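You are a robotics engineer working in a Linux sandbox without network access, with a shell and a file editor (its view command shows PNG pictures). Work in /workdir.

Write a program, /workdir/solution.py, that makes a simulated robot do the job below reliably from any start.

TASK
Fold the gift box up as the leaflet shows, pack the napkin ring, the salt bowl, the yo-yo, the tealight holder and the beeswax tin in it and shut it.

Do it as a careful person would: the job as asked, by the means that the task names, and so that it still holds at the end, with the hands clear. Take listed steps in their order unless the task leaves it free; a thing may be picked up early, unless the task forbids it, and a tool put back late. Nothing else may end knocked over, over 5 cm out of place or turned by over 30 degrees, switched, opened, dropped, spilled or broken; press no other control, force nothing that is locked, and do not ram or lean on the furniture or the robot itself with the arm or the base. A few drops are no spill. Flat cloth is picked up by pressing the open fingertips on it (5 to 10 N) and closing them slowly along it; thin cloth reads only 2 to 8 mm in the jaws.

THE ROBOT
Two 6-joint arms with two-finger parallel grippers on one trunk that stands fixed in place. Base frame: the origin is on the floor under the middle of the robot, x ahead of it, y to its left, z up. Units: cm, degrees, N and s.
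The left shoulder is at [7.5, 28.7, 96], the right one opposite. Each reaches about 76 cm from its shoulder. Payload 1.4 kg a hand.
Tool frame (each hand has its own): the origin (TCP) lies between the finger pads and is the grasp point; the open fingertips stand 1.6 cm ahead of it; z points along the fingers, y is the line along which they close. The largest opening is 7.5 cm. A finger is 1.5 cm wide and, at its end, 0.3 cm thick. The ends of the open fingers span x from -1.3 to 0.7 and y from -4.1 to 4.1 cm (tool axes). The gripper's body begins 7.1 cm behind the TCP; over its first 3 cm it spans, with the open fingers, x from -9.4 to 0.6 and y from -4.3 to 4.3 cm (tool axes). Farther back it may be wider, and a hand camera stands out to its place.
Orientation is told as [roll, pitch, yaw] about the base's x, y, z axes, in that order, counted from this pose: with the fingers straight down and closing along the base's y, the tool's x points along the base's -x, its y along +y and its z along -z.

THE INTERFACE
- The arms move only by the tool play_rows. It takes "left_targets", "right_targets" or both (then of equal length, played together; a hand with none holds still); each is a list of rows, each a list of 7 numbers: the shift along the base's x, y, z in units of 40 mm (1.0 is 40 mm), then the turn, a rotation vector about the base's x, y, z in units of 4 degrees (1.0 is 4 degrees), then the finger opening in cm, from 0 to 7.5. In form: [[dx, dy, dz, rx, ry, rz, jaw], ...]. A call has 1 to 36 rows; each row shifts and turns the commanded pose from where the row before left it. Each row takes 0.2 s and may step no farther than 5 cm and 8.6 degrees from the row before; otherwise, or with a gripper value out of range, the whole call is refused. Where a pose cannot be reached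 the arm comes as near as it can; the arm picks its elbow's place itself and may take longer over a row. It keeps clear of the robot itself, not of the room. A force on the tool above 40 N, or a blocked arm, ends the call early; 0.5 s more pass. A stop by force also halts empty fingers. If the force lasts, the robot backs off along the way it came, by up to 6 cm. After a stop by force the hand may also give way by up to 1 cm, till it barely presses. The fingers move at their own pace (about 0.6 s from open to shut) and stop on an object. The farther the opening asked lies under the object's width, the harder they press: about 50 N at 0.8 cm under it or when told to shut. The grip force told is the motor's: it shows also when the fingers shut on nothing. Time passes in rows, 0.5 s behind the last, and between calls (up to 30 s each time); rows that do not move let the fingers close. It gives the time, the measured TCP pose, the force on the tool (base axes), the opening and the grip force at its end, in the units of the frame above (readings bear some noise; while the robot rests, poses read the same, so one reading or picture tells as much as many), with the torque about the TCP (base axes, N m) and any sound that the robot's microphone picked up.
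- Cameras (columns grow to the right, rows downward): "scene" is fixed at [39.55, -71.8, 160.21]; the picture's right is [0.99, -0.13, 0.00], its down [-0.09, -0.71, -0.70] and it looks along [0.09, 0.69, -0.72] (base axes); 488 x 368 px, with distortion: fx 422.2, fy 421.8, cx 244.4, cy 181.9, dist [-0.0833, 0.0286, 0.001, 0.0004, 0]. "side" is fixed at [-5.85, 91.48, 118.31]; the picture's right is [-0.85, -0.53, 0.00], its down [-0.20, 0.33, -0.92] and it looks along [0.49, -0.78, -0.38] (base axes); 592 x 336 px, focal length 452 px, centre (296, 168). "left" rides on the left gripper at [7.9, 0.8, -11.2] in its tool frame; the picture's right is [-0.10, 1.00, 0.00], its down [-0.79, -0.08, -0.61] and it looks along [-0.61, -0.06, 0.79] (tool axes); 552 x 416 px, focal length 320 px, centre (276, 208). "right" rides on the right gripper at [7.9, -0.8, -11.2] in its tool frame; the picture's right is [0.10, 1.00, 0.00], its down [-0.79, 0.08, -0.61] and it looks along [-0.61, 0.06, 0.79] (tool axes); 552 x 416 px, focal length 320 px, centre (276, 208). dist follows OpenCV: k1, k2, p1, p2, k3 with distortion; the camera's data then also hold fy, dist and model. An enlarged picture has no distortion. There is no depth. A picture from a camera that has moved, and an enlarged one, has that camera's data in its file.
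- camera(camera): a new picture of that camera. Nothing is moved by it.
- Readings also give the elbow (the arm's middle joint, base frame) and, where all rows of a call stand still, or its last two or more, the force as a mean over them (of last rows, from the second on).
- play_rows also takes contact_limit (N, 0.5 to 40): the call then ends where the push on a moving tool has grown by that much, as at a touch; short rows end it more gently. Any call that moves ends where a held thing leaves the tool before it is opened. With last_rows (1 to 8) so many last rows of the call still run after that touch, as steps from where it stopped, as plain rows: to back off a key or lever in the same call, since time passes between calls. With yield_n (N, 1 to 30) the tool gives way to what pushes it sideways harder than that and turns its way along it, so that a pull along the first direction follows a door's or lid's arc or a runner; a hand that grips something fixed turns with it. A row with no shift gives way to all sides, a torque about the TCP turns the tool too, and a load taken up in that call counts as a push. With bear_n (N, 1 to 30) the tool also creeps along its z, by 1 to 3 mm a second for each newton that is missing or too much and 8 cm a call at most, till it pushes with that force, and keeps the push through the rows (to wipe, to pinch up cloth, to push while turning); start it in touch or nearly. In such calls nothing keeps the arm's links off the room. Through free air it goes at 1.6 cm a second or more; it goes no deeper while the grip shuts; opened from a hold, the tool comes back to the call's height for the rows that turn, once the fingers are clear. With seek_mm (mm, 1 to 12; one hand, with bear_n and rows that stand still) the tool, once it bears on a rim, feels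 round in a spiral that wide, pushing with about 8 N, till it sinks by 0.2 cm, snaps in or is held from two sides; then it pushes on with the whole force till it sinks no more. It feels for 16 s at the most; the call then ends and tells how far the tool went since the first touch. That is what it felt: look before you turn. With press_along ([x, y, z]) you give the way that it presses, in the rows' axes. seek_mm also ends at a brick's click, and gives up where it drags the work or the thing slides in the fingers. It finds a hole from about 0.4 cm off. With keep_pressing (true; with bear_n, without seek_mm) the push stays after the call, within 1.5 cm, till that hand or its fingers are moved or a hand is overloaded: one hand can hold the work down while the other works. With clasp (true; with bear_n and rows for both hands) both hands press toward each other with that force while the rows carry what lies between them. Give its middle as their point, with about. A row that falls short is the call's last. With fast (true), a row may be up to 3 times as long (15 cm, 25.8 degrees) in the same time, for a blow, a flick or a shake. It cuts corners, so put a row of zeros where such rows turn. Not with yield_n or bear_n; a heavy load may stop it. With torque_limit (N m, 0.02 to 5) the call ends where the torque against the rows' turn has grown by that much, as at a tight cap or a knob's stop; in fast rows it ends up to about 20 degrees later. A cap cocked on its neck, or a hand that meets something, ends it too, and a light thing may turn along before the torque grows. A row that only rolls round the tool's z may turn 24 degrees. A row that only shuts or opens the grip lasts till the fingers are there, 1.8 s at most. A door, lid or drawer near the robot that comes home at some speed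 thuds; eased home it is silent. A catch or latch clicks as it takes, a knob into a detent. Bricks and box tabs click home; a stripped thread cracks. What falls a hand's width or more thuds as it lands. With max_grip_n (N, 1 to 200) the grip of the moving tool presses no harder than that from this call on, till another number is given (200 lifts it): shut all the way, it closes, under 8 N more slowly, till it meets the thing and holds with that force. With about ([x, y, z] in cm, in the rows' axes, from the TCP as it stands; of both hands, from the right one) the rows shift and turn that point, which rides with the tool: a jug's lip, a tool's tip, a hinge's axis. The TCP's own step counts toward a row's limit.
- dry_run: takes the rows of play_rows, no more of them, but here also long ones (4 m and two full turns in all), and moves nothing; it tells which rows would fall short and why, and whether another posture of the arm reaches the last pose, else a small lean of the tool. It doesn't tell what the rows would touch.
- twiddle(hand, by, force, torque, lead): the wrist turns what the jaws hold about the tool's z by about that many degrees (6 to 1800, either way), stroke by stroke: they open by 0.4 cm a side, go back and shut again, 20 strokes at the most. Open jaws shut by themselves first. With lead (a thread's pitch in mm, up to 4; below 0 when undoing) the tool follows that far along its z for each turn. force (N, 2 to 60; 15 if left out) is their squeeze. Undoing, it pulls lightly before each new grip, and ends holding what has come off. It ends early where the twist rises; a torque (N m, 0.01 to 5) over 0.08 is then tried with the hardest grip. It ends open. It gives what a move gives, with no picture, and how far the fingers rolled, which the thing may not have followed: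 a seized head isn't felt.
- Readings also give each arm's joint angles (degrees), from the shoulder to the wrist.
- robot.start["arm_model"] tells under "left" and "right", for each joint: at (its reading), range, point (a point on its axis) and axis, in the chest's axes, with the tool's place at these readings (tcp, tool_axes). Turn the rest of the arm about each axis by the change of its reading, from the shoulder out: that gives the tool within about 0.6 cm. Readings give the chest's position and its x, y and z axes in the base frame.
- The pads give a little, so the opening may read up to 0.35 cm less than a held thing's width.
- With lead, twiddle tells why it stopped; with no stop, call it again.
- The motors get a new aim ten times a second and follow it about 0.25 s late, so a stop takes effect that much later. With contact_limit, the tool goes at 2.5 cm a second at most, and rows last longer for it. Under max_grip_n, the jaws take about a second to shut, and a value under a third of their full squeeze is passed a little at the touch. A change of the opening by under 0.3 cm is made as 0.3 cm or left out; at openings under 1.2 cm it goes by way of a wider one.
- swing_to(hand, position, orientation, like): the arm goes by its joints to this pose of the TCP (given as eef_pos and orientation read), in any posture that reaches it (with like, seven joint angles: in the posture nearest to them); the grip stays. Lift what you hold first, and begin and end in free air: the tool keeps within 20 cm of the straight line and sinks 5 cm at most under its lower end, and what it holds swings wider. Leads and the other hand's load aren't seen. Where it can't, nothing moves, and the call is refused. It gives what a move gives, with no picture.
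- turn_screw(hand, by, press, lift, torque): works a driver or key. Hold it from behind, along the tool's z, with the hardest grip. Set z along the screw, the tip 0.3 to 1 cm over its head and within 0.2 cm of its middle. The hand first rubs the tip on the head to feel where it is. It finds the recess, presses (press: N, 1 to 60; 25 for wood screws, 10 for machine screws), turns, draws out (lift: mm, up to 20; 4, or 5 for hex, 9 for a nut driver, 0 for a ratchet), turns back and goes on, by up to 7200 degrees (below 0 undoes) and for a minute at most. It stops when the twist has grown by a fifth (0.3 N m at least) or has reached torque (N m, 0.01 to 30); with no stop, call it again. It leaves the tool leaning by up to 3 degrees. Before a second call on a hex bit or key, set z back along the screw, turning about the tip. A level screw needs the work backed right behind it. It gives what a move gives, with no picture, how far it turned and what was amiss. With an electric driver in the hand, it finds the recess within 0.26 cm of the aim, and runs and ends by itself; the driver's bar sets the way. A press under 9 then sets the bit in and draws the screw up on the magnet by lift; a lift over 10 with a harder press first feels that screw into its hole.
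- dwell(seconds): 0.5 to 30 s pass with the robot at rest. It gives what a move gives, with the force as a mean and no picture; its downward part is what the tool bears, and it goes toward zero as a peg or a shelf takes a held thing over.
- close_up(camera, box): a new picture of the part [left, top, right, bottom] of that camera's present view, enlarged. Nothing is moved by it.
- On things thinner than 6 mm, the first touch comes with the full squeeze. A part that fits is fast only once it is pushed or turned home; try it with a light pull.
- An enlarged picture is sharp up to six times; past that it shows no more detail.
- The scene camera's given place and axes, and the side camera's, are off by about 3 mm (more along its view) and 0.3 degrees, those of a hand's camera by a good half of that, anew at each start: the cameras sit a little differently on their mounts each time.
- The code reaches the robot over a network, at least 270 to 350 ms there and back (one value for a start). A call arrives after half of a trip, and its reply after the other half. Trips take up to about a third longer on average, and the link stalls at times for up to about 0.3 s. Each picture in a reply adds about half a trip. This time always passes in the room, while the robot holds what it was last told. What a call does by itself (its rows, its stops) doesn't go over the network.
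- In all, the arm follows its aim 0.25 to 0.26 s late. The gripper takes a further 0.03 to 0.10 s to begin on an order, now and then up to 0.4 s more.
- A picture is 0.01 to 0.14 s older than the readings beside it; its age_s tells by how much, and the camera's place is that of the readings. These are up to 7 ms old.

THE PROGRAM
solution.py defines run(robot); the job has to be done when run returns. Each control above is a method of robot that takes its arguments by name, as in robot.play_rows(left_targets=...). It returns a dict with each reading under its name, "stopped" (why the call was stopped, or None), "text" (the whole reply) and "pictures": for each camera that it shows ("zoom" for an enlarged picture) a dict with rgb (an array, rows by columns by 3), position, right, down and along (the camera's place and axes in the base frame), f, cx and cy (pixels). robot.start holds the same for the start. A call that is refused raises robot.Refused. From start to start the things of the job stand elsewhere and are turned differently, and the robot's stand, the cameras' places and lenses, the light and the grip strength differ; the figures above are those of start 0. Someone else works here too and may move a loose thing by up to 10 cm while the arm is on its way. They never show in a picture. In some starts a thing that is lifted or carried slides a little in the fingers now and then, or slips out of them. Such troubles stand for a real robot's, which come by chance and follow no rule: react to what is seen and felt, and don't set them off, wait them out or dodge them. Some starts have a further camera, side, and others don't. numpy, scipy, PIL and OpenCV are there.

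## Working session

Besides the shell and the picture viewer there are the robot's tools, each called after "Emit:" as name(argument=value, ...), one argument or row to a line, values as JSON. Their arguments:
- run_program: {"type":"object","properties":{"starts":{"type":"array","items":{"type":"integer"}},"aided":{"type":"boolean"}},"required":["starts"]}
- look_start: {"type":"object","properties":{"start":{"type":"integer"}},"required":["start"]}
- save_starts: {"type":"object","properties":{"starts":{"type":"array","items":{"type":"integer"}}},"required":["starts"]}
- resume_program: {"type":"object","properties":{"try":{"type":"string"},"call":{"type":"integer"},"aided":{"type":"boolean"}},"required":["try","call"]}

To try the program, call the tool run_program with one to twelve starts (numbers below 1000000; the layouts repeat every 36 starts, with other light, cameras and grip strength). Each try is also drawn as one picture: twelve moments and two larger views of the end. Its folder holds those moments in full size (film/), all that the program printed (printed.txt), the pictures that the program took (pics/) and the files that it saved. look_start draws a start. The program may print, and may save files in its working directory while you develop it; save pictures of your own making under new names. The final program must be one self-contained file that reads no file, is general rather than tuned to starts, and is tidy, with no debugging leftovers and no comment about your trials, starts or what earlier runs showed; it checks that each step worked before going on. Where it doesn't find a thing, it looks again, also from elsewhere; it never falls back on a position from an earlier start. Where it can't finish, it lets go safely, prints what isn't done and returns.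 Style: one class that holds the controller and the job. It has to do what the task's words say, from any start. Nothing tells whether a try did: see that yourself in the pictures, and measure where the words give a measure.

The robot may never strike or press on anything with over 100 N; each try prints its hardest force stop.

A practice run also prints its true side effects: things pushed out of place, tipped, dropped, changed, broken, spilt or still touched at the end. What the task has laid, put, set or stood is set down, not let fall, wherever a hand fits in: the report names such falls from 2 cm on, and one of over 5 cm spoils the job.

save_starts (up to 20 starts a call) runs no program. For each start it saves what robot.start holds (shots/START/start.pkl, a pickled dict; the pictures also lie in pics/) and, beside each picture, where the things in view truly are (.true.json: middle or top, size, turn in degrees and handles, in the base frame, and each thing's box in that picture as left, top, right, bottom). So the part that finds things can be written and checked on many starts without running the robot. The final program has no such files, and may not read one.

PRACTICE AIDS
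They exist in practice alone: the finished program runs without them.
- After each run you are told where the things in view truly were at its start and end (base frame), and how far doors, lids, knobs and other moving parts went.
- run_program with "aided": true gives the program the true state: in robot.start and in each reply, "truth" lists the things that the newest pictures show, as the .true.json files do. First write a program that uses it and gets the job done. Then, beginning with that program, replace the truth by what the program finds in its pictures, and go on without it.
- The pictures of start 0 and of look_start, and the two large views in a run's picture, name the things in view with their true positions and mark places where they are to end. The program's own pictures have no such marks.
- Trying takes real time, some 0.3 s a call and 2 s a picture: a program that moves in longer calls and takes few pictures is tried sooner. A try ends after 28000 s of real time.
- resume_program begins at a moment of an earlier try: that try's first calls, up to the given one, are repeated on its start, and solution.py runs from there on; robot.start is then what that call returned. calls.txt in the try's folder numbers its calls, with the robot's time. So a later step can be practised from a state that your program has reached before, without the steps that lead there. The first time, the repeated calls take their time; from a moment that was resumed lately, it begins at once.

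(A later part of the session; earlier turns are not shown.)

```bash
cd /workdir; cat src/3_control.py src/4_seeing.py
```

```text
Key = dict


class GiftBoxJob:
    """The controller of both arms, and the job.

    A hand moves from key to key. A key may give, in self.frame: at or by (where the tip is to be),
    R (the tool's axes) and push (a force to bear with); also tip (x on the fingertip, and which
    finger: -1, 1, or 0 for midway), width (the opening) and squeeze (how far under it the jaws are
    sent); and its pace: speed (cm a row), turn (degrees a row) and rows (the least number).
    """

    def __init__(self, robot):
        self.robot = robot
        self.reply = robot.start
        self.frame = np.eye(4)
        self.error = {hand: USUAL_ERROR.copy() for hand in HANDS}
        self.command = {hand: self.reading(hand) for hand in HANDS}
        self.aim, self.sent, self.posture = {}, {}, {}
        self.heading = {hand: np.zeros(6) for hand in HANDS}
        self.heard = []
        for hand in HANDS:
            self.adopt(hand)
        self.colours = {}
        self.box = None
        self.folds = {}
        self.gifts = {}
        self.packed = set()
        self.carrier = None
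        self.tray_held = False
        self.bare = self.edge = None
        self.backdrop = np.array(list(itertools.product([52], range(-24, 57, 3), range(74, 105, 3))))

    # -------------------------------------------------------------------------------- moving

    def reading(self, hand):
        turn = Rotation.from_euler('xyz', self.reply[hand + '_orientation'], degrees=True)
        return pose(turn.as_matrix() @ FINGERS_DOWN, self.reply[hand + '_eef_pos'])

    def angles(self, hand):
        return joints(hand, self.reading(hand))[0]

    def opening(self, hand):
        return float(np.clip(self.reply[hand + '_gripper_width'], 0, 7.5))

    def place_of(self, hand):
        return true_tool(hand, self.angles(hand), self.error[hand])

    def adopt(self, hand):
        """Takes where the hand is as where it is meant to be; a grip is kept."""
        width = self.opening(hand)
        squeeze = 1.3 * (self.reply[hand + '_gripper_force'] > 4)
        self.aim[hand] = dict(pose=self.place_of(hand), width=width, squeeze=squeeze, tip=(0, 0), push=np.zeros(3))
        self.posture[hand] = self.angles(hand)
        self.sent[hand] = (self.reading(hand), max(width - squeeze, 0))

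    def motor_angles(self, hand, wanted):
        """What the motors have to read for the tool truly to be at the wanted pose."""
        asked = wanted
        for _ in range(3):
            got = true_tool(hand, joints(hand, asked)[0], self.error[hand])
            asked = pose(wanted[..., :3, :3] @ inv(got[..., :3, :3]) @ asked[..., :3, :3],
                         (asked + wanted - got)[..., :3, 3])
        return joints(hand, asked)

    @staticmethod
    def tip_point(tip, width):
        return np.array((tip[0], tip[1] * width / 2, TIP))

    def resolve(self, aim, key):
        """The aim that a key leads to from the given one."""
        new = {**aim, **{name: key[name] for name in ('width', 'squeeze', 'tip') if name in key}}
        turn = self.frame[:3, :3]
        R = turn @ key['R'] if 'R' in key else aim['pose'][:3, :3]
        at = apply(aim['pose'], self.tip_point(new['tip'], aim['width'])) + turn @ key.get('by', (0, 0, 0))
        if 'at' in key:
            at = apply(self.frame, key['at'])
        new['pose'] = pose(R, at - R @ self.tip_point(new['tip'], new['width']))
        if 'push' in key:
            new['push'] = turn @ key['push']
        return new

    @staticmethod
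    def rows_needed(start, end, key):
        step = offset(inv(start['pose']) @ end['pose'])
        return int(np.ceil(max(norm(step[:3]) / key.get('speed', 2), norm(step[3:]) / key.get('turn', 6),
                               norm(end['push'] - start['push']) / 3, key.get('rows', 1)) - 1e-6))

    def target(self, hand, start, end, share):
        """The pose and opening to command this far between two aims.

        The soft joints are led by what the push will bend them and by what friction holds back.
        """
        def mix(a, b):
            return a + share * (b - a)

        tips = [self.tip_point(end['tip'], aim['width']) for aim in (start, end)]
        R = start['pose'][:3, :3]
        R = R @ from_vector(share * to_vector(R.T @ end['pose'][:3, :3]))
        at = mix(apply(start['pose'], tips[0]), apply(end['pose'], tips[1]))
        q, margin = self.motor_angles(hand, pose(R, at - R @ mix(*tips)))
        if margin < -15:
            raise RuntimeError(f"the {hand} hand can't reach")
        q = np.clip(bearing(hand, q, at, mix(start['push'], end['push'])), LOWEST, HIGHEST)
        self.heading[hand] = np.clip(self.heading[hand] + (q - self.posture[hand]) / 0.08, -1, 1)
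        self.posture[hand] = q
        jaw = float(np.clip(mix(start['width'], end['width']) - end['squeeze'], 0, 7.5))
        if abs(jaw - self.sent[hand][1]) < 0.299 and 0 < jaw < 7.5:
            jaw = self.sent[hand][1]
        self.sent[hand] = (tool(hand, q + FRICTION_LAG * self.heading[hand]), jaw)
        return self.sent[hand]

    def row(self, hand, goal, jaw):
        """The row that takes the commanded pose to the goal, rounded as the robot rounds it."""
        now = self.command[hand]
        shift, turn = goal[:3, 3] - now[:3, 3], to_vector(goal[:3, :3] @ now[:3, :3].T)
        shift = np.round(shift * 4.9 / max(norm(shift), 4.9), 2)
        turn = np.round(turn * 8.4 / max(norm(turn), 8.4), 1)
        self.command[hand] = pose(from_vector(turn) @ now[:3, :3], now[:3, 3] + shift)
        return np.r_[shift / 4, turn / 4, jaw].tolist()

    def send(self, targets, **limits):
        """Makes one call; tells why it was stopped or fell short, if it did."""
        rows = {hand + '_targets': [self.row(hand, *t) for t in targets[hand]] for hand in targets}
        self.reply = self.robot.play_rows(**rows, **limits)
        self.heard += re.findall(r'\w+', str(self.reply.get('heard') or ''))
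        trouble = self.reply['stopped']
        for hand in HANDS:
            if self.reply['stopped'] or f'{hand} hand out of reach' in self.reply['text']:
                short = offset(inv(self.command[hand]) @ self.reading(hand))
                self.command[hand] = self.reading(hand)
                if norm(short[:3]) > 2.5 or norm(short[3:]) > 10:
                    trouble = trouble or f'the {hand} hand falls short'
        return trouble

    def play(self, targets, **limits):
        """Plays the targets, call by call. Card slipping from the jaws is no reason to stop."""
        done, count = 0, len(next(iter(targets.values())))
        while done < count:
            stopped = self.send({hand: targets[hand][done:done + 36] for hand in targets}, **limits)
            if not stopped:
                done += 36
                continue
            if 'left the tool' not in stopped:
                raise RuntimeError(stopped.split(';')[0])
            row = re.search(r'row (\d+)', stopped)
            done += max(int(row[1]) - 1, 1) if row else 1
            for idle in set(HANDS) - set(targets):
                self.send({idle: [self.sent[idle]]})

    def move_both(self, paths, hold=0, **limits):
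        """Moves the hands through their lists of keys in step, then holds for so many rows."""
        targets = {hand: [] for hand in paths}
        try:
            for keys in itertools.zip_longest(*paths.values(), fillvalue={}):
                ends = {hand: self.resolve(self.aim[hand], key) for hand, key in zip(paths, keys)}
                count = max(self.rows_needed(self.aim[h], ends[h], key) for h, key in zip(paths, keys))
                for hand, i in itertools.product(paths, range(1, count + 1)):
                    targets[hand].append(self.target(hand, self.aim[hand], ends[hand], i / count))
                self.aim.update(ends)
            self.play({hand: rows + rows[-1:] * hold for hand, rows in targets.items()}, **limits)
        except (RuntimeError, self.robot.Refused):
            for hand in HANDS:
                self.adopt(hand)
            raise

    def move(self, hand, *keys, **options):
        self.move_both({hand: keys}, **options)

    def wait(self, seconds):
        self.reply = self.robot.dwell(seconds=seconds)

    def touch_down(self, hand, at, force):
        """Sets the tip down gently from above, then bears on it."""
        self.move(hand, Key(at=np.add(at, (0, 0, 1))), Key(by=(0, 0, -1.2), speed=0.4),
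                  Key(at=at, push=(0, 0, -force)))

    def let_go(self, hand):
        """Eases off, opens a little and withdraws upward."""
        up = self.frame[2, :3]
        width = self.opening(hand)
        self.tray_held &= hand == 'left'
        self.move(hand, Key(push=(0, 0, 0)), Key(by=0.3 * up),
                  Key(tip=(0, 0), width=min(width + 3, 7.5), squeeze=0, rows=3), Key(by=7 * up))

    def free_hands(self):
        """Sets down whatever is held, lets go of it and withdraws."""
        for hand in HANDS:
            with contextlib.suppress(RuntimeError, self.robot.Refused):
                if self.aim[hand]['squeeze'] and self.carrier == hand:
                    self.frame = np.eye(4)
                    height = self.place_of(hand)[2, 3] - TABLE - TIP
                    self.move(hand, Key(by=(0, 0, 0.5 - height), speed=0.4), contact_limit=6)
                elif hand == 'right' and self.tray_held:
                    self.bring_tray(*self.last_station(), 0)
            with contextlib.suppress(RuntimeError, self.robot.Refused):
                q = joints(hand, self.place_of(hand))[0]
                if self.clearance(hand, q[None], self.opening(hand), self.obstacles())[0, 1:3].min() < 2:
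                    self.let_go(hand)
        self.carrier = None

    def obstacles(self):
        """A cloud of points on all that stands on the table."""
        rim = np.array([(3 * cos(a), 3 * sin(a), 2.5) for a in range(0, 360, 45)] + [(0, 0, 2.5)])
        clouds = [self.backdrop] + [apply(place, rim) for place in self.gifts.values()]
        return np.vstack(clouds if self.box is None else clouds + [box_points(self.box, self.folds)])

    def clearance(self, hand, q, width, points):
        """For each posture, its gaps to the robot's body, the table, the points and the other arm."""
        a, b = capsules(hand, q, width)
        other = OTHER[hand]
        c, d = capsules(other, joints(other, self.aim[other]['pose'])[0], self.opening(other))
        arms = segment_gap(a[:, :, None], b[:, :, None], c, d) - RADIUS[:, None] - RADIUS
        thin = points[::4]
        wrist = segment_gap(a[:, 1:6, None], b[:, 1:6, None], thin, thin) - RADIUS[1:6, None]
        things = np.minimum(wrist.min((1, 2)), hand_gap(hand, tool(hand, q), width, points))
        table = (np.minimum(a, b)[..., 2] - RADIUS).min(1) - TABLE
        return np.stack([body_gap(hand, a, b), table, things, arms.min((1, 2))], 1)

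    def plan(self, hand, start, goal, width):
        """A list of postures that leads clear of everything from the start to the goal."""
        points = self.obstacles()
        ends = self.clearance(hand, np.array([start, goal]), width, points)
        needed = np.minimum(ends.min(0) - 0.3, (2.5, 5.5, 2, 3.5))

        def line(a, b, step):
            return np.linspace(a, b, int(abs(b - a).max() / step) + 2)

        def free(a, b):
            return all((self.clearance(hand, line(a, b, step), width, points) >= needed).all()
                       for step in (15, 2.5))

        def nearest(tree, q):
            return min(tree, key=lambda branch: norm(branch[-1] - q))

        random = np.random.default_rng(0)
        trees, way = ([[start]], [[goal]]), [start, goal] if free(start, goal) else None
        for i in range(0 if way else 2500):
            guess = (start + goal) / 2 + random.normal(size=6) * min(10 + i, 50)
            guess = np.clip(guess, LOWEST + 9, HIGHEST - 9)
            branch = nearest(trees[i % 2], guess)
            guess = branch[-1] + (guess - branch[-1]) * 20 / max(abs(guess - branch[-1]).max(), 20)
            if free(branch[-1], guess):
                trees[i % 2].append(branch + [guess])
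                meeting = nearest(trees[1 - i % 2], guess)
                if free(meeting[-1], guess):
                    way = (branch + [guess] + meeting[::-1])[::-1 if i % 2 else 1]
                    break
        if not way:
            raise RuntimeError(f'the {hand} arm finds no free way')
        postures = []
        while len(way) > 1:
            j = next(j for j in range(len(way) - 1, 0, -1) if j == 1 or free(way[0], way[j]))
            postures += list(line(way[0], way[j], 6)[1:])
            way = way[j:]
        return postures

    def travel(self, hand, key):
        """Takes the hand through free air to a key."""
        aim, goal = self.aim[hand], self.resolve(self.aim[hand], key)
        end, margin = joints(hand, goal['pose'])
        if margin < -4:
            raise RuntimeError(f"the {hand} hand can't reach")
        way = self.plan(hand, joints(hand, aim['pose'])[0], end, aim['width'])
        keys = [Key(R=M[:3, :3], at=apply(M, (0, 0, TIP)), tip=(0, 0), speed=4.5, turn=8.3)
                for M in inv(self.frame) @ tool(hand, np.array(way))]
        self.move(hand, *keys[:-1], Key(keys[-1], rows=3), key)
        asked = self.sent[hand][0]
        astray = offset(inv(asked) @ self.reading(hand))
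        if norm(astray[:3]) > 0.9 or norm(astray[3:]) > 2:
            turn = Rotation.from_matrix(asked[:3, :3] @ FINGERS_DOWN).as_euler('xyz', degrees=True)
            self.reply = self.robot.swing_to(hand=hand, position=asked[:3, 3].tolist(),
                                             orientation=turn.tolist(),
                                             like=np.insert(self.posture[hand], 2, 0).tolist())
            self.command[hand] = asked

    def take_posture(self, hand, q, **jaws):
        M = inv(self.frame) @ tool(hand, q)
        self.travel(hand, Key(R=M[:3, :3], at=apply(M, (0, 0, TIP)), tip=(0, 0), **jaws))

    def park(self, hand):
        """Takes the arm out of the other one's way."""
        rest = np.array((-35.0, 5, 90, 65, 90, 0))
        if abs(joints(hand, self.aim[hand]['pose'])[0] - rest).max() > 10:
            self.take_posture(hand, rest)

    def ease(self, hand, keys):
        """How much room the arm has at the tightest of these keys; the fingers may touch things."""
        aims = list(itertools.accumulate(keys, self.resolve, initial=self.aim[hand]))[1:]
        poses = np.array([aim['pose'] for aim in aims])
        q, margin = joints(hand, poses)
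        if margin.min() < -5:
            return margin.min() / 4
        a, b = capsules(hand, q, aims[0]['width'])
        points = self.obstacles()[::2]
        things = segment_gap(a[:, 1:6, None], b[:, 1:6, None], points, points) - RADIUS[1:6, None]
        table = np.minimum(a, b)[:, :6, 2] - RADIUS[:6] - TABLE
        q, margin = self.motor_angles(hand, poses)
        q = np.r_[q, bearing(hand, q, poses[:, :3, 3], np.array([aim['push'] for aim in aims]))]
        body = body_gap(hand, *capsules(hand, q, aims[0]['width']))
        return min(margin.min() / 4, body.min() - 0.7, things.min(), table.min())
    # -------------------------------------------------------------------------------- seeing

    def own_fingers(self, view, hand, width):
        """The pixels of a hand's camera that its own gripper hides."""
        solids = [[(x, y, -7) for x in (1.2, -10) for y in (-6, 6)] + [(-10, y, -16) for y in (-6, 6)]]
        for g in (1, -1):
            solids.append([(x, g * (width / 2 + y), z)
                           for z, back, thick in ((1.6, -0.7, 0.3), (-3, -4.5, 1.9), (-7, -9.4, 2.6))
                           for x in (0.6, back) for y in (0, thick)])
        return grown(draw(view, [apply(inv(MOUNT[hand]), solid) for solid in solids]), 11)

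    def make_view(self, camera, picture):
        rgb, f = picture['rgb'], picture['f']
        centre = np.array((picture['cx'], picture['cy'])) - 0.5
        if 'dist' in picture:
            lens, plain = (np.array([(f, 0, centre[0]), (0, fy, centre[1]), (0, 0, 1)])
                           for fy in (picture.get('fy', f), f))
            rgb = cv2.undistort(rgb, lens, np.array(picture['dist'], float), None, plain)
        view = dict(camera=camera, rgb=cv2.GaussianBlur(rgb.astype(np.float32), (0, 0), 0.7), f=f,
                    centre=centre, pose=pose(axes(picture['along'], picture['down']), picture['position']))
        blocks = apply(inv(view['pose']), BASE_PLATE)
        hidden = draw(view, blocks[blocks[..., 2].min(1) > 1])
        if camera in HANDS:
            view['angles'] = self.angles(camera)
            view['pose'] = true_camera(camera, view['angles'], self.error[camera])
            hidden[self.own_fingers(view, camera, self.opening(camera))] = 1
        for hand in set(HANDS) - {camera}:
            ends = capsules(hand, joints(hand, self.place_of(hand))[0], self.opening(hand))
            beads = apply(inv(view['pose']), np.linspace(*ends, 12)).reshape(-1, 3)
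            for bead, radius in zip(beads, np.tile(RADIUS + 1.8, 12)):
                if bead[2] > 0.3 * norm(bead):
                    cv2.circle(hidden, pixels(view, bead).astype(int), int(f * radius / bead[2]), 1, -1)
        view['clear'] = (hidden == 0).astype(np.float32)
        colours = self.colours.get(camera) or table_and_card(view)
        if colours:
            view['table'], view['tan'] = colours
            warmth = np.array((1, 0, -view['table'][0] / view['table'][2]), np.float32)
            view['card'] = np.clip(2.5 * (view['rgb'] @ warmth) / (view['tan'] @ warmth) - 0.4, 0, 1)
        return view

    def shot(self, camera):
        """A new view, taken once the soft arms have stopped swaying."""
        self.wait(1.2)
        return self.make_view(camera, self.robot.camera(camera=camera)['pictures'][camera])

    def viewpoints(self, hand, points, toward, distance, scatter=0.25):
        """Free postures that show the points from about this way and distance, and their merits."""
        random = np.random.default_rng(1)
        count, middle = 5000, points.mean(0)
        way = unit(unit(toward) + random.normal(size=(count, 3)) * scatter)
        away = distance * random.uniform(0.75, 1.3, (count, 1))
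        cameras = pose(axes(way, random.normal(size=(count, 3))) @ rx(random.uniform(-22, -8, count))
                       @ ry(random.uniform(-15, 15, count)), middle - way * away)
        q, margin = joints(hand, cameras @ inv(MOUNT[hand]))
        kept = np.flatnonzero((margin > 9) & (abs(q[:, 4] - 90) < 60))[:250]
        if len(kept):
            gaps = self.clearance(hand, q[kept], self.aim[hand]['width'], self.obstacles())
            kept = kept[(gaps > (3, 7, 3, 4)).all(1)]
        if not len(kept):
            if scatter > 0.9:
                raise RuntimeError(f'the {hand} hand finds no place to look from')
            return self.viewpoints(hand, points, toward, distance * 1.15, scatter + 0.2)
        clear = (~self.own_fingers(HAND_LENS, hand, self.aim[hand]['width'])).astype(np.float32)
        clear[:12] = clear[:, :12] = clear[:, -12:] = 0
        shown = sample(clear, pixels(HAND_LENS, apply(inv(cameras[kept])[:, None], points))) > 0.9
        other = OTHER[hand]
        a, b = capsules(other, self.angles(other), self.opening(other))
        eyes = cameras[kept, None, None, :3, 3]
        shown &= (segment_gap(eyes, points[:, None], a, b) > RADIUS + 1.5).all(-1)
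        merit = shown.mean(1) - 0.6 * norm(way[kept] - unit(toward)) ** 2 - 0.2 * away[kept, 0] / distance
        return q[kept], merit

    def view_of(self, hand, points, toward=(0, 0, -1), distance=35):
        """Goes to a good place near by from which to see the points, and takes a picture."""
        q, merit = self.viewpoints(hand, points, toward, distance)
        self.take_posture(hand, q[np.argmax(merit - abs(q - self.angles(hand)).max(1) / 600)])
        return self.shot(hand)

    def find_blank(self):
        """Finds the flat blank, roughly, in the pictures of all cameras."""
        for attempt in range(2):
            views = [self.shot(camera) for camera in self.robot.start['pictures']]
            views = [view for view in views if 'card' in view]
            box = search_box(views, {}, range(-180, 180, 3)) if views else None
            for view in sorted(views, key=lambda view: view['camera'] in HANDS):
                slack = 3 if view['camera'] in HANDS else 0.1
                fit = fit_box([view], box, {}, (3, 3, slack, slack, slack, 6))
                if fit.share > 0.6:
                    self.box = on_table(*fit.box[:2, 3], yaw_of(fit.box))
                    return
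            for hand in HANDS:
                self.take_posture(hand, (15 + 15 * attempt, -5, 75, 78, 90, 0))
        raise RuntimeError("the box's blank is nowhere to be seen")

    def solve_errors(self, sightings, first):
        """Fits both arms' calibration and the blank's place to the sightings; gives the misfit."""
        def split(x):
            return dict(zip(HANDS, USUAL_ERROR + ERROR_SPREAD * x[3:].reshape(2, -1)))

        def blank(x):
            return first @ pose(rz(x[2]), (x[0], x[1], 0))

        def misfit(x):
            gaps = []
            for hand, error in split(x).items():
                if sightings[hand]:
                    q, seen, weight = map(np.array, zip(*sightings[hand]))
                    off = offset(inv(true_camera(hand, q, error) @ seen) @ blank(x))
                    gaps.append(4 * (weight @ off[..., None]).ravel())
            return np.r_[np.concatenate(gaps), x]

        result = least_squares(misfit, np.zeros(3 + 2 * len(USUAL_ERROR)), method='lm', ftol=1e-3)
        self.error, self.box = split(result.x), blank(result.x)
        for hand in HANDS:
            self.aim[hand]['pose'] = true_tool(hand, self.posture[hand], self.error[hand])
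        return norm(result.fun[:-len(result.x)].reshape(-1, 6)) / 4

    def calibrate(self):
        """Learns where the hands and the table's edge truly are, by looking at the blank from many postures."""
        self.find_blank()
        sightings, first, views = {hand: [] for hand in HANDS}, self.box, []
        for hand in HANDS:
            self.park(OTHER[hand])
            self.move(hand, Key(width=0, squeeze=0))
            outline = apply(self.box, CORNERS[(CORNERS[:, 1] < 20) & (CORNERS[:, 2] == 0)][::2])
            q, merit = self.viewpoints(hand, outline, (0, 0, -1), 36, 0.45)
            q = q[np.argsort(-merit)[:max(len(q) * 2 // 3, 12)]]
            chosen = [0]
            while len(chosen) < 11:
                chosen.append(np.argmax(norm((q[:, None] - q[chosen]) * (1, 1, 1, 1, 1, 0.6)).min(1)))
            here = q[0]
            while chosen:
                chosen.sort(key=lambda i: abs(q[i] - here).max())
                here = q[chosen.pop(0)]
                self.take_posture(hand, here)
                views.append(view := self.shot(hand))
                if 'card' not in view:
                    continue
                fit = fit_box([view], self.box, {}, (8, 8, 8, 15, 15, 15))
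                if fit.share > 0.6:
                    self.colours[hand] = view['table'], view['tan']
                    sightings[hand].append((view['angles'], inv(view['pose']) @ fit.box, fit.weight))
                    misfits = self.solve_errors(sightings, first)[-len(sightings[hand]):]
                    if misfits.max() > 2.5 and len(misfits) > 3:
                        del sightings[hand][np.argmax(misfits)]
                        self.solve_errors(sightings, first)
            if len(sightings[hand]) < 8:
                raise RuntimeError(f"the {hand} hand's pictures of the blank don't agree")
        for view in views:
            view['pose'] = true_camera(view['camera'], view['angles'], self.error[view['camera']])
        self.edge = near_edge(views, map(self.box_pixels, views))

    def box_pixels(self, view):
        return grown(draw_box(view, self.box @ panel_poses(self.folds)), 4)

    def scan(self, hand, xs, ys):
        """Views, one after the other, of what has not been seen yet of this part of the table."""
        unseen = np.array(list(itertools.product(range(*xs, 4), range(*ys, 4), [TABLE])))
        self.park(OTHER[hand])
        self.move(hand, Key(width=0, squeeze=0))
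        while len(unseen) > 2:
            patch = max(norm(unseen[:, None] - unseen) < 21, key=sum)
            view = self.view_of(hand, unseen[patch], ((unseen[patch, 0].mean() - 30) / 45, 0, -1), 42)
            yield view
            clear = cv2.erode(view['clear'], np.ones((51, 51)), borderValue=0)
            seen = sample(clear, pixels(view, apply(inv(view['pose']), unseen[None])))[0] > 0.5
            unseen = unseen[~seen if seen.any() else ~patch]

    def identify(self, views):
        """Picks the gifts that are not packed yet out of the views; tells whether all are there."""
        names, groups = [name for name in GIFTS if name not in self.packed], []
        for view in views:
            for xy, looks in spot_things(view, self.box_pixels(view)):
                group = next((g for g in groups if norm(g[0][0] - xy) < 3), None)
                if group is None:
                    groups.append(group := [])
                group.append((xy, looks, view))
        misfit = np.array([[np.percentile([unlikeness(g[1], name) for g in group], 30)
                            for group in groups] for name in names])
        self.gifts = {name: place for name, place in self.gifts.items() if name in self.packed}
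        for i, j in zip(*linear_sum_assignment(misfit + [1 / len(group) for group in groups])):
            if misfit[i, j] < 3:
                xy, _, view = min(groups[j], key=lambda g: norm(g[2]['pose'][:2, 3] - g[0]))
                self.gifts[names[i]] = fit_gift(view, self.box_pixels(view), names[i], xy)
        return len(self.gifts) == len(GIFTS)

    def find_gifts(self):
        """Looks the table over until all the gifts are found."""
        views = []
        for part in (('right', (20, 73), (-42, 15)), ('left', (18, 75), (-2, 50)),
                     ('right', (18, 71), (-52, 5))):
            for view in self.scan(*part):
                views.append(view)
                if self.identify(views):
                    return
        raise RuntimeError('not found: ' + ', '.join(set(GIFTS) - set(self.gifts)))

    def survey(self):
        """Finds the gifts, the bare table, and the leaflet and the wall behind the work."""
        views = [*self.scan('right', (20, 73), (-42, 15)), *self.scan('left', (46, 75), (14, 59))]
        if not self.identify(views):
            self.find_gifts()
        plans = [from_above(view, not_table(view) * ~self.box_pixels(view)) for view in views]
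        seen = sum(shown for _, shown in plans)
        taken = sum(things * shown for things, shown in plans) > 0.6 * seen
        for place in self.gifts.values():
            taken[norm(GRID - place[:2, 3]) < 5.5] = False
        self.bare = (seen > 0) & ~taken & (GRID[..., 0] > self.edge)
        behind = ndimage.binary_opening(ndimage.binary_closing(taken, iterations=2), iterations=3)
        behind = behind & (GRID[..., 0] > 42) | (GRID[..., 0] > 90)
        foot = [GRID[np.argmax(behind[:, j]), j] for j in range(0, GRID.shape[1], 4)]
        self.backdrop = np.array([(x + 0.3 * up, y, TABLE + up)
                                  for x, y in foot if -30 < y < 64 for up in range(0, 31, 3)])

    def look(self, hand, free=(), of=('floor', 'left side', 'right side', 'front', 'back'),
             toward=(0, 0, -1), distance=36):
        """Measures the box's place, and the free folds within their ranges, with one hand's camera."""
        for attempt in range(3):
            shown = np.isin(CORNER_PANEL, [INDEX[name] for name in (*of, *free)])
            points = apply(self.box @ panel_poses(self.folds)[CORNER_PANEL], CORNERS)[shown][::2]
            view = self.view_of(hand, points, self.box[:3, :3] @ toward, distance + 7 * attempt)
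            if self.measure(view, self.box, free):
                return view
            yaws = yaw_of(self.box) + np.arange(-39, 40, 3)
            if self.level() and self.measure(view, search_box([view], self.folds, yaws), free):
                return view
        raise RuntimeError("the box doesn't look as it should")

    def look_among(self, hand, shapes, toward=(0, 0.1, -1)):
        """Finds out which of these sets of folds the box has, and measures its place."""
        view = self.view_of(hand, apply(self.box, turned((15, 0), (10, 8))), self.box[:3, :3] @ toward, 38)
        self.folds.update(max(shapes, key=lambda s: fit_box([view], self.box, {**self.folds, **s}, ON_TABLE).cover))
        if not self.measure(view, self.box, {}):
            self.look(hand)

    def level(self):
        return self.box[2, 2] > cos(3)

    def measure(self, view, box, free):
        gifts = [apply(inv(view['pose']) @ place, turned((3.6, 0), (3.6, 2.4))) for place in self.gifts.values()]
        view = {**view, 'clear': view['clear'] * (draw(view, gifts) == 0)}
        spread = ON_TABLE if self.level() else (2, 2, 1.5, 5, 5, 6)
        fit = fit_box([view], box, self.folds, spread, free)
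        doubted = {name: (0, 100) for name in fit.amiss if name in self.folds and 'ear' not in name}
        if doubted:
            other = fit_box([view], fit.box, self.folds, spread, {**dict(free), **doubted})
            fit = other if other.share > fit.share + 0.05 else fit
        if fit.share > 0.6:
            self.frame = self.box = on_table(*fit.box[:2, 3], yaw_of(fit.box)) if self.level() else fit.box
            self.folds.update(fit.folds)
        return fit.share > 0.6
```

```bash
cd /workdir; cat src/5_gifts.py src/8_job.py src/9_run.py
```

```text
    # ----------------------------------------------------------------------- handling the gifts

    def room(self, hand, poses, width, points):
        """How much room the arm has at each of these tool poses; below 0 it doesn't fit."""
        q, margin = joints(hand, poses)
        room = np.minimum(margin, self.motor_angles(hand, poses)[1] - 1) / 5
        fits = np.flatnonzero(room > 0)
        for part in np.array_split(fits, len(fits) // 100 + 1) if len(fits) else []:
            body, table, things, arm = self.clearance(hand, q[part], width, points).T
            room[part] = np.min([room[part], body - 1, 10 * table - 2, 3 * things, arm - 2], 0)
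        return np.minimum(room, 2.5)

    def plan_grasp(self, hand, name, spots):
        """The best way to take a gift to one of the spots: tool axes, grip height, skew and spot; or None.

        A square gift may be taken a little askew: the jaws turn it as they close.
        """
        place, gift = self.gifts.pop(name), GIFTS[name]
        points = self.obstacles()
        self.gifts[name] = place
        sides = (range(0, 360, 90), (0, -14, 14)) if 'square' in gift else (range(0, 360, 15), [0])
        azimuth, skew, dip, lean = np.array(list(itertools.product(*sides, range(40, 116, 5), (0, -12, 12)))).T
        R, height = pointing(azimuth, dip, 180) @ rx(lean), 0.6 + abs(lean) / 20
        grips, places = pose(R, np.outer(height, (0, 0, 1)) - TIP * R[:, :, 2]), place @ pose(rz(skew))
        room = np.minimum(self.room(hand, places @ grips, 7.5, points),
                          self.room(hand, places @ pose(R, (0, 0, 4) - (5 + TIP) * R[:, :, 2]), 7.5, points))
        cost = abs(dip - 78) / 40 + abs(lean) / 10 + abs(skew) / 7
        best, choice = -np.inf, None
        for i in sorted(np.flatnonzero(room > 0), key=lambda i: cost[i] - room[i])[:150]:
            if room[i] - cost[i] <= best:
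                break
            there = np.minimum(self.room(hand, spots @ grips[i], gift['width'] + 0.6, points), room[i])
            wrist = abs(joints(hand, spots @ grips[i])[0] - joints(hand, places[i] @ grips[i])[0])[:, 5]
            merit = np.where((there > 0) & (wrist < 120), there - cost[i] - wrist / 300, -np.inf)
            for j in np.argsort(-merit)[:3]:
                if merit[j] > best:
                    path = np.r_[self.carry_path(hand, places[i], spots[j]), [spots[j] @ pose(p=(0, 0, 7))]]
                    if self.room(hand, path @ grips[i], gift['width'], points).min() > 0:
                        best, choice = merit[j], (R[i], height[i], skew[i], spots[j])
        return choice

    def check_gift(self, view, name):
        """Tells from a close view whether the gift still stands where it was taken to be."""
        was, ignored = self.gifts[name], self.box_pixels(view)
        for xy, looks in spot_things(view, ignored):
            if norm(xy - was[:2, 3]) < 3.5 and unlikeness(looks, name) < 4.5:
                moved = inv(was) @ fit_gift(view, ignored, name, xy)
                turn = (yaw_of(moved) + 45) % 90 - 45 if 'square' in GIFTS[name] else 0
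                self.gifts[name] = was @ pose(rz(turn), moved[:3, 3])
                return norm(moved[:3, 3]) < 1.2 and abs(turn) < 10
        self.find_gifts()
        return False

    def holds(self, hand, name):
        return abs(self.opening(hand) + 0.1 - GIFTS[name]['width']) < 0.55

    def transfer(self, hand, name, R, height, skew, spot):
        """Takes a gift to the spot; tells whether it did."""
        width = GIFTS[name]['width']
        self.park(OTHER[hand])
        self.frame = self.gifts[name] @ pose(rz(skew))
        self.move(hand, Key(width=7.5, squeeze=0, tip=(0, 0)))
        ready = Key(R=R, at=(0, 0, 4) - 5 * R[:, 2])
        if R[2, 2] < -sin(58):
            self.travel(hand, ready)
            view = self.shot(hand)
        else:
            view = self.view_of(hand, apply(self.frame, turned((5, 0))), distance=26)
        if not self.check_gift(view, name):
            return False
        self.frame = place = self.gifts[name] @ pose(rz(skew))
        self.travel(hand, ready)
        self.move(hand, Key(R=R, at=(0, 0, 3.6)), Key(at=(0, 0, height), speed=0.6))
        self.carrier = hand
        self.move(hand, Key(width=width, squeeze=1.3, rows=3), hold=3, max_grip_n=25)
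        if self.holds(hand, name):
            path = inv(place) @ self.carry_path(hand, place, spot) @ pose(R, (0, 0, height))
            self.move(hand, Key(by=(0, 0, 2), speed=1), *[Key(R=M[:3, :3], at=M[:3, 3]) for M in path])
        if self.holds(hand, name):
            self.frame = spot
            self.move(hand, Key(at=(0, 0, height + 1.2), speed=1), Key(at=(0, 0, height), speed=0.3))
        arrived, self.carrier = self.holds(hand, name), None
        self.move(hand, Key(width=max(width, self.opening(hand)) + 0.7, squeeze=0, rows=3),
                  Key(rows=2), Key(by=(0, 0, 3), speed=1), Key(by=(0, 0, 4)))
        if arrived:
            self.gifts[name] = spot
        return arrived

    def carry_path(self, hand, here, there):
        """Poses that swing a gift round the shoulder between two places, over the gifts and the walls."""
        (x0, y0, z0), (x1, y1, z1) = here[:3, 3] - SHOULDER[hand], there[:3, 3] - SHOULDER[hand]
        sweep = atan2(y1, x1) - atan2(y0, x0)
        twist = sweep + (yaw_of(there @ inv(here)) - sweep + 180) % 360 - 180
        t = np.linspace(0, 1, int(max(np.hypot(x1 - x0, y1 - y0) / 1.7, abs(twist) / 5.5)) + 2)
        out = np.linspace((np.hypot(x0, y0), 0, z0 + 3.4), (np.hypot(x1, y1), 0, z1 + 3.4), len(t))
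        at = apply(pose(rz(atan2(y0, x0) + t * sweep), SHOULDER[hand]), out)
        if self.folds:
            at[:, 2] += np.interp(abs(apply(inv(self.box), at)[:, :2]).max(1), (15, 19), (3.6, 0))
        return pose(rz(t * twist) @ here[:3, :3], at)

    def make_room(self):
        """Sets aside the gifts that lie where the box is to pass, or too far off to pack.

        What only the left hand can reach, it sets down within reach of the right one.
        """
        needed = {'right': cKDTree(self.workspace()[:, :2]), 'left': cKDTree(box_points(self.box, self.folds)[:, :2])}
        cells = GRID[::2, ::2].reshape(-1, 2)
        margin = (CELL * ndimage.distance_transform_edt(self.bare))[::2, ::2].ravel()
        cells = cells[(margin > 4) & (cKDTree(self.backdrop[:, :2]).query(cells)[0] > 7) & (cells[:, 1] < 0)
                      & (abs(norm(cells - SHOULDER['right'][:2]) - 41.5) < 15.5)]

        def in_the_way(name):
            xy = self.gifts[name][:2, 3]
            return needed['right'].query(xy)[0] < 4.5 or not 24 < norm(xy - SHOULDER['right'][:2]) < 59

        def choices():
            for hand, name in itertools.product(HANDS[::-1], filter(in_the_way, self.gifts)):
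                others = np.array([place[:2, 3] for other, place in self.gifts.items() if other != name])
                free = cells[(cKDTree(others).query(cells)[0] > 8.3) & (needed[hand].query(cells)[0] > 5.5)]
                for x, y in sorted(free, key=lambda xy: norm((xy - (48, -12)) * (0.6, 1)))[:60:12]:
                    choice = self.plan_grasp(hand, name, on_table(x, y, np.arange(0, 360, 15)))
                    if choice:
                        yield hand, name, *choice

        for _ in range(14):
            choice = next(choices(), None)
            if not choice:
                return
            self.transfer(*choice)

    # ----------------------------------------------------------------------------------- the job

    def steps(self):
        """The steps in the leaflet's order: what is done, how often it may be tried, and the call."""
        yield 'finding the blank', 2, self.calibrate
        yield 'finding the gifts', 2, self.survey
        yield 'making room', 4, self.make_room
        yield 'raising the sides', 10, self.raise_sides
        for g, flank in FLANK.items():
            yield f'creasing the {flank} side', 3, self.crease_side, g
        for (g, flank), (e, end) in itertools.product(reversed(FLANK.items()), END.items()):
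            yield f'folding the {flank} {end} ear', 3, self.fold_ear, g, e
        yield 'folding the front wall', 4, self.fold_front
        yield 'folding the back wall', 3, self.fold_back
        for g, flank in FLANK.items():
            yield f'folding the {flank} wing', 3, self.fold_wing, g
        yield 'folding the flap', 3, self.fold_flap
        yield 'creasing the lid', 3, self.crease_lid
        yield 'packing the gifts', 4, self.pack
        yield 'shutting the lid', 4, self.shut

    def attempt(self, title, tries, step, *arguments):
        """Carries a step out; where it fails, frees the hands and begins again. Tells whether it worked."""
        for _ in range(tries):
            try:
                step(*arguments)
                return True
            except (RuntimeError, self.robot.Refused) as trouble:
                print(f'Trouble in {title}: {trouble}')
                self.free_hands()
                if self.folds and not self.tray_held:
                    with contextlib.suppress(RuntimeError, self.robot.Refused):
                        self.park('right')
                        self.look('left')
        return False

    def work(self):
        undone = list(itertools.dropwhile(lambda step: self.attempt(*step), self.steps()))
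        if undone:
            print('Not done: ' + ', '.join(step[0] for step in undone))
        else:
            print('The box is folded, packed and shut.')


def run(robot):
    GiftBoxJob(robot).work()
```

```bash
cd /workdir; cat src/6_tray.py
```

```text
    # --------------------------------------------------------------------------- folding the tray

    def depth(self):
        """How far from the robot the table is free."""
        return self.backdrop[abs(self.backdrop[:, 1] - 17) < 28, 0].min()

    def bench(self, g):
        """Where both hands can work on a side: before the leaflet, with that side on the table."""
        x = max(np.clip(self.depth() - 21, 35, 39), self.edge + (11 if g < 0 else 5.5))
        return on_table(x, np.interp(x, (39, 43) if g > 0 else (42, 48), (7.5, 1)))

    def last_station(self):
        """Where the box is packed and shut."""
        return max(43, self.edge + 11.5), -9, 15

    def bench_for_strokes(self, g):
        x, yaw = (min(self.bench(g)[0, 3], 38), 0) if g > 0 else (37.5, 8)
        return on_table(max(x, self.edge + 8 - 2 * g), 14, yaw)

    def drawn_nearer(self):
        return self.box @ pose(p=(min(max(40, self.edge + 8.5) - self.box[0, 3], 0) / self.box[0, 0], 0, 0))

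    def workspace(self):
        """Points on all of the table that the box, and the hand before its front wall, will pass over."""
        stops = [self.box, self.drawn_nearer(), self.bench_for_strokes(1), self.bench(1), self.bench(-1)]
        points = [box_points(a @ nudge(t * offset(inv(a) @ b)), {})
                  for a, b in zip(stops, stops[1:]) for t in np.linspace(0, 1, 5)]
        points += [box_points(station(*place), TRAY) for place in ((43, -9, 36), self.last_station())]
        points.append(apply(self.bench(-1), list(itertools.product(range(-9, 2), range(-32, -19), [0]))))
        return np.vstack(points)

    def draw_nearer(self):
        """Pulls the flat blank toward the robot with two fingertips behind its far edge."""
        goal = self.drawn_nearer()
        shift = (inv(self.box) @ goal)[:3, 3]

        def keys(dip, along):
            return [Key(R=pointing(0, dip, 180), at=(15.8, along, 5), tip=(0.6, 0), width=7.5, squeeze=0),
                    Key(by=(0, 0, -3.8)), Key(by=(0, 0, -1.4), speed=0.3), Key(push=(0, 0, -2)),
                    Key(by=shift - (1.8, 0, 0), speed=0.6)]

        self.frame = self.box
        hand, *way = max(itertools.product(HANDS, range(45, 81, 5), (6, 4, 8)),
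                         key=lambda w: min(self.ease(w[0], keys(*w[1:])), 3) + w[1] / 50 - abs(w[2] - 6) / 4)
        self.park(OTHER[hand])
        self.travel(hand, keys(*way)[0])
        self.move(hand, *keys(*way), Key(by=(0.5, 0, 2), push=(0, 0, 0)), Key(by=(0, 0, 4)))
        self.box = goal

    def side_hinge(self, g):
        """The frame on a side's crease, with x toward the box's middle."""
        return self.box @ pose(rz(90 + 90 * g), (9.15 * g, 0, 0))

    def stroke_keys(self, g, flip, along, roll):
        """The keys above a side's crease, on the floor beside it, and rolled over."""
        angle = self.folds[f'{FLANK[g]} side']
        inside = min(2.6, 7.1 - WALL * cos(angle))
        return [Key(R=upright(flip, -3), at=(inside, along, 3.5 + WALL * sin(angle)), tip=(0, flip),
                    width=7.5, squeeze=0),
                Key(R=upright(flip, -4), at=(inside, along, THICKNESS), push=(0, 0, -18)),
                Key(R=upright(flip, roll), by=(-1, 0, 0), width=5), Key(by=(0, 0, 6), width=7.5, push=(0, 0, 0))]

    def plan_stroke(self, g):
        """The best way to lift a side by its edge: hand, flip, place along the crease and roll; or None."""
        self.frame = self.side_hinge(g)
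        rolls = (30, 38, 46) if self.folds[f'{FLANK[g]} side'] > 6 else (30,)
        ways = []
        for hand, flip, along, roll in itertools.product(HANDS, (1, -1), (0, -3, 3, -6, 6), rolls):
            ease = self.ease(hand, self.stroke_keys(g, flip, along, roll))
            if ease > 0.3 and apply(self.frame, (2.3, along, 0))[0] > self.edge + 1.5:
                ways.append((min(ease, 3) - abs(along) / 10 + roll / 10, hand, flip, along, roll))
        return max(ways)[1:] if ways else None

    def stroke(self, g, hand, flip, along, roll, grip):
        """Holds the floor down with one finger and lifts the side's edge with the other one's pad."""
        above, beside, _, away = self.stroke_keys(g, flip, along, roll)
        span = beside['at'][0] + WALL * cos(self.folds[f'{FLANK[g]} side'])
        self.park(OTHER[hand])
        self.frame = self.side_hinge(g)
        self.travel(hand, above)
        self.touch_down(hand, beside['at'], 12 + grip / 2)
        self.move(hand, Key(R=beside['R']), Key(width=span - 0.3, squeeze=6, rows=2), hold=2, max_grip_n=grip)
        width = self.opening(hand)
        self.move(hand, Key(R=upright(flip), width=width),
                  Key(R=upright(flip, roll), by=(-1, 0, 0), width=width - 1.6, turn=5), hold=20)
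        self.move(hand, Key(tip=(0, 0), width=7.5, squeeze=0, push=(0, 0, 0)), away)
        self.look_at_side(hand, g)

    def look_at_side(self, hand, g):
        self.move(hand, Key(width=0, squeeze=0, tip=(0, 0)))
        ears = [f'{FLANK[g]} {end} ear' for end in END.values()]
        self.look(hand, {f'{FLANK[g]} side': (0, 95)}, ('floor', 'front', *ears), (-0.2 * g, -0.3, -1))

    def slide_box(self, goal):
        """Takes the box by a standing side and slides it to the goal."""
        shift = goal @ inv(self.box)

        def merit(g, hand, flip, along, roll, pitch):
            keys = [Key(R=M[:3, :3] @ upright(flip, roll, pitch), at=apply(M, (-1, along, z)), tip=(0, 0), width=7)
                    for M in (self.side_hinge(g), shift @ self.side_hinge(g)) for z in (1.5, 7.5)]
            ease = self.ease(hand, keys)
            return min(ease, 4, 5 * ease) - abs(pitch) / 50 - abs(along + 4 * g) / 20 - abs(roll + 8) / 9

        self.frame = np.eye(4)
        angles = {g: self.folds[f'{flank} side'] for g, flank in FLANK.items()}
        standing = [g for g in angles if angles[g] >= min(max(angles.values()), STANDING)]
        places = (0, 3, -3) if any(name.endswith('ear') for name in self.folds) else (0, 4, -4, 7, -7)
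        g, hand, flip, along, roll, pitch = max(
            itertools.product(standing, HANDS, (1, -1), places, (-8, 0), (0, -20, 20)), key=lambda way: merit(*way))
        R, at = upright(flip, roll, pitch), ry(roll) @ (0, along, 1.5)
        self.park(OTHER[hand])
        self.frame = self.side_hinge(g)
        self.travel(hand, Key(R=R, at=at + (-1, 0, 6), tip=(0, 0), width=7, squeeze=0))
        self.move(hand, Key(by=(0, 0, -6)), Key(at=at, width=0, rows=5), hold=6, max_grip_n=30)
        self.box, self.frame = goal, shift @ self.frame
        self.move(hand, Key(R=R, at=at + (0, 0, 0.1), speed=1, turn=2.5), Key(at=at, rows=2),
                  Key(by=(-1, 0, 0), width=7, rows=8), Key(by=(0, 0, 6.5)))
        self.look_at_side(hand, g)

    def raise_sides(self):
        """Lifts both sides stroke by stroke, bringing the blank to where the arm can do it."""
        sides = {g: f'{flank} side' for g, flank in FLANK.items()}
        grips = itertools.cycle((14, 18, 11))
        for g, side in sides.items():
            if side in self.folds:
                self.look_at_side('left', g)
            self.folds.setdefault(side, 0)
        for _ in range(30):
            angles = {g: self.folds[side] for g, side in sides.items()}
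            low = sorted((g for g in sides if angles[g] < STANDING), key=lambda g: -g - angles[g])
            if not low:
                return
            g, way = next(((g, way) for g in low if (way := self.plan_stroke(g))), (low[0], None))
            cramped = cKDTree(self.backdrop).query(box_points(self.box, self.folds))[0].min() < 3.5
            if way and not (cramped and len(low) == 1):
                self.stroke(g, *way, next(grips) if angles[g] < 12 else 11)
            elif max(angles.values()) > 38:
                self.slide_box(self.bench_for_strokes(g))
            else:
                self.draw_nearer()
                self.look('left')
        raise RuntimeError("the sides don't stay up")

    def to_bench(self, g):
        for _ in range(2):
            if norm(offset(inv(self.bench(g)) @ self.box) / (1.5, 3, 1, 1, 1, 6)) > 1:
                self.slide_box(self.bench(g))

    def crease_side(self, g):
        """Holds the floor down and bends a side far over, so that it springs back to upright."""
        side = f'{FLANK[g]} side'

        def key(angle):
            x, _, z = ry(angle) @ (-WALL, 0, 0) + ry(max(angle, 90)) @ (1.6, 0, -0.2)
            return Key(at=(g * (9.15 - x), -3.5, z + THICKNESS / 2),
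                       push=np.clip((angle - 55) / 9, 0, 8) * np.array((-g * sin(angle), 0, cos(angle))))

        if self.folds[side] < STANDING:
            self.raise_sides()
        self.to_bench(g)
        start = key(self.folds[side])['at']
        self.park('left')
        self.travel('right', Key(R=facing('right', -5 * (g > 0)), at=np.add(start, (1.2 * g, 0, 4)), tip=(0.6, -g),
                                 width=4, squeeze=0))
        self.travel('left', Key(R=facing('left'), at=(0, 9, 8), tip=(0.6, 0), width=7, squeeze=0))
        self.touch_down('left', (0, 9, THICKNESS), 16)
        self.move('right', Key(by=(0, 0, -4)), *map(key, np.linspace(self.folds[side], 160, 24)), hold=28)
        self.move('right', *[Key(key(angle), push=(0, 0, 0)) for angle in range(140, 70, -10)], Key(by=(0, 0, 5)))
        self.let_go('left')
        self.folds[side] = 88
        self.park('right')
        self.look('left', {side: (0, 105)}, toward=(0.4 * g, 0, -1))
        if self.folds[side] < 80:
            raise RuntimeError(f'the {side} sinks back')

    def hold_side(self, hand, g, along):
        """Grips a side, leaning it out a little, and holds the box down by it."""
        self.travel(hand, Key(R=facing(hand, 6 * g), at=(9.6 * g, along, 7.5), tip=(0.6, 0), width=4, squeeze=0))
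        self.move(hand, Key(at=(9.25 * g, along, 1)), Key(width=0, rows=3), hold=4, max_grip_n=40)
        if not 0.05 < self.opening(hand) < 0.6:
            raise RuntimeError(f'the {FLANK[g]} side is not in the jaws')
        self.move(hand, Key(push=(0, 0, -14)))

    def fold_ear(self, g, e):
        """Swings an ear in and well past the square, while the other hand holds its side."""
        hand = 'left' if e > 0 else 'right'
        ear = f'{FLANK[g]} {END[e]} ear'

        def key(angle, z=2.5):
            return Key(at=(g * (9.15 - 3.6 * sin(angle)), e * (9.33 + 3.6 * cos(angle)), z))

        first = self.folds.get(ear, 0) - 50
        self.to_bench(g)
        self.park(OTHER[hand])
        self.travel(hand, Key(key(first, 7.5), R=facing(hand), tip=(-0.6, 0), width=0, squeeze=0))
        self.hold_side(OTHER[hand], g, -6.5 * e)
        self.move(hand, *map(key, np.linspace(first, 150, 20)), hold=25)
        self.move(hand, *map(key, (125, 100, 80, 60, 45)), key(45, 7.5))
        self.let_go(OTHER[hand])
        self.folds[ear] = 90
        self.park(OTHER[hand])
        self.look(hand)

    @staticmethod
    def front_key(y, z, roll, width, push=(0, 0, 0), **more):
        """The jaws astride the front wall; y and z place the inner finger, from the wall's foot."""
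        return Key(R=rz(90) @ upright(1, roll), at=(0, y - 9.65, z), tip=(0, 1), width=width, push=push,
                   speed=0.8, **more)

    def raise_front(self):
        """Gets the fingers under the front wall, tipping the box if need be, and stands it up."""
        key = self.front_key
        self.to_bench(-1)
        self.park('left')
        if self.folds.get('inner', 0) > 25:
            self.travel('right', key(-0.5, 11, -35, 6, squeeze=0))
            self.hold_side('left', -1, 3)
            self.move('right', key(-0.5, 7, -35, 6), key(4.3, 7, -35, 6, (0, 3, 0)))
            return
        self.travel('right', key(-13, 7, -45, 0, squeeze=0))
        self.hold_side('left', -1, 3)
        self.move('right', key(-12.5, 2, -55, 0), key(-12, 1.2, -55, 0))
        self.move('left', Key(push=(0, 0, -1)), Key(R=rx(-14) @ facing('left'), at=(-9.15, 3.4, 2.8), speed=0.3))
        self.move('right', key(-6.8, 1.2, -55, 0), key(-6.3, 3.3, -55, 0))
        self.move('left', Key(R=facing('left', 1), at=(-9.15, 3, 1), speed=0.3), Key(push=(0, 0, -18)))
        self.move('right', key(-4.6, 5.6, -48, 0), key(-1.9, 7.1, -38, 2), key(0.9, 7.8, -28, 5, (0, 3, 0)),
                  key(2.7, 7.5, -20, 6, (0, 3, -2)))

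    def roll_front(self):
        """Rolls the wall's inner half down over the ears and squeezes the two halves together."""
        key = self.front_key
        self.move('right', key(4, 5.2, -15, 6, (0, 1, -6)), Key(rows=10),
                  *[key(*way, (0, 0, -6)) for way in ((3.8, 3.4, -5, 4.4), (3.4, 2, 0, 3.7), (3, 1, 0, 3.2))])
        for grip in (15, 25, 45):
            self.move('right', key(1.2, 1, 0, 1.4, (0, 0, -3), squeeze=2, rows=3), hold=3, max_grip_n=grip)
        self.wait(5)

    def sink_tabs(self):
        """Slides the jaws down the squeezed wall, which draws the tabs into their slots."""
        self.move('right', Key(tip=(0, 0), push=(0, 0, -5), rows=4), max_grip_n=15)
        self.move('right', Key(at=(0, -9.3, 0.7), push=(0, 0, -20), speed=0.15), hold=2, max_grip_n=11)
        self.move('right', Key(push=(0, 0, -3)), Key(width=1.25, squeeze=0), Key(rows=3), Key(width=3, rows=6))

    def grip_front(self, z):
        self.move('right', Key(at=(0, -9.3, z), push=(0, 0, 0)), Key(width=0.9, squeeze=0.9, rows=3),
                  hold=4, max_grip_n=45)
        if not 0.6 < self.opening('right') < 1.3:
            raise RuntimeError('the front wall is not in the jaws')

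    def above_front(self):
        self.travel('right', Key(self.front_key(0.35, 8, 0, 4, squeeze=0), tip=(0, 0)))

    def fold_front(self):
        """Rolls the front wall over the ears and presses it down until its tabs click into the floor."""
        self.look_at_front()
        if self.folds['front'] < 75:
            self.heard.clear()
            self.raise_front()
            self.roll_front()
            self.sink_tabs()
        else:
            self.above_front()
        self.folds.update(TRAY)
        self.grip_front(1.8)
        self.sink_tabs()
        self.free_hands()
        self.park('left')
        self.travel('right', Key(R=upright(-1), at=(0, -9.3, 8), tip=(0, 0), width=7.5, squeeze=0))
        self.touch_down('right', (0, -9.3, 5.2), 26)
        self.move('right', Key(rows=5))
        self.let_go('right')
        self.look_at_front()
        if self.heard.count('click') < 2 or self.folds['front'] < 75:
            raise RuntimeError("the front wall's tabs have not clicked home")

    def look_at_front(self):
        """Tells whether the front wall lies flat, has sprung back part of the way, or stands."""
        self.park('left')
        shapes = (0, 0, 0), (25, 0, 0), (52, 0, 0), (52, 52, 60), (90, 90, 90)
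        self.look_among('right', [dict(zip(('front', 'top', 'inner'), shape)) for shape in shapes])

    def fold_back(self):
        """Stands the tray on its back wall for a while, which bends that wall up."""
        def keys(pitch, along):
            hinge = np.array((0, 9.65, THICKNESS / 2))
            return [Key(R=upright(1, 0, pitch - tilt), at=hinge + rx(-tilt) @ ((-9.15, along, 2.2) - hinge),
                        tip=(0, 0), push=np.array((0, 0.2, -1)) * np.interp(tilt, (0, 60, 90), (0, 3, 14)))
                    for tilt in range(0, 96, 5)]

        self.park('right')
        self.look('left')
        way = max(itertools.starmap(keys, itertools.product((36, 30, 42), (3, 1))),
                  key=lambda way: min(self.ease('left', way), 1.5))
        self.travel('left', Key(way[0], at=way[0]['at'] + (0, 0, 6), width=4, squeeze=0))
        self.move('left', way[0], Key(width=0, rows=3), hold=4, max_grip_n=50)
        self.move('left', *way)
        self.wait(8)
        self.move('left', *way[::-1])
        self.let_go('left')
        self.folds['back'] = 33
        self.look('left', {'back': (0, 60)}, of=('floor', 'lid'), toward=(0.3, 0, -1))
        if self.folds['back'] < 18:
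            raise RuntimeError('the back wall sinks back')
```

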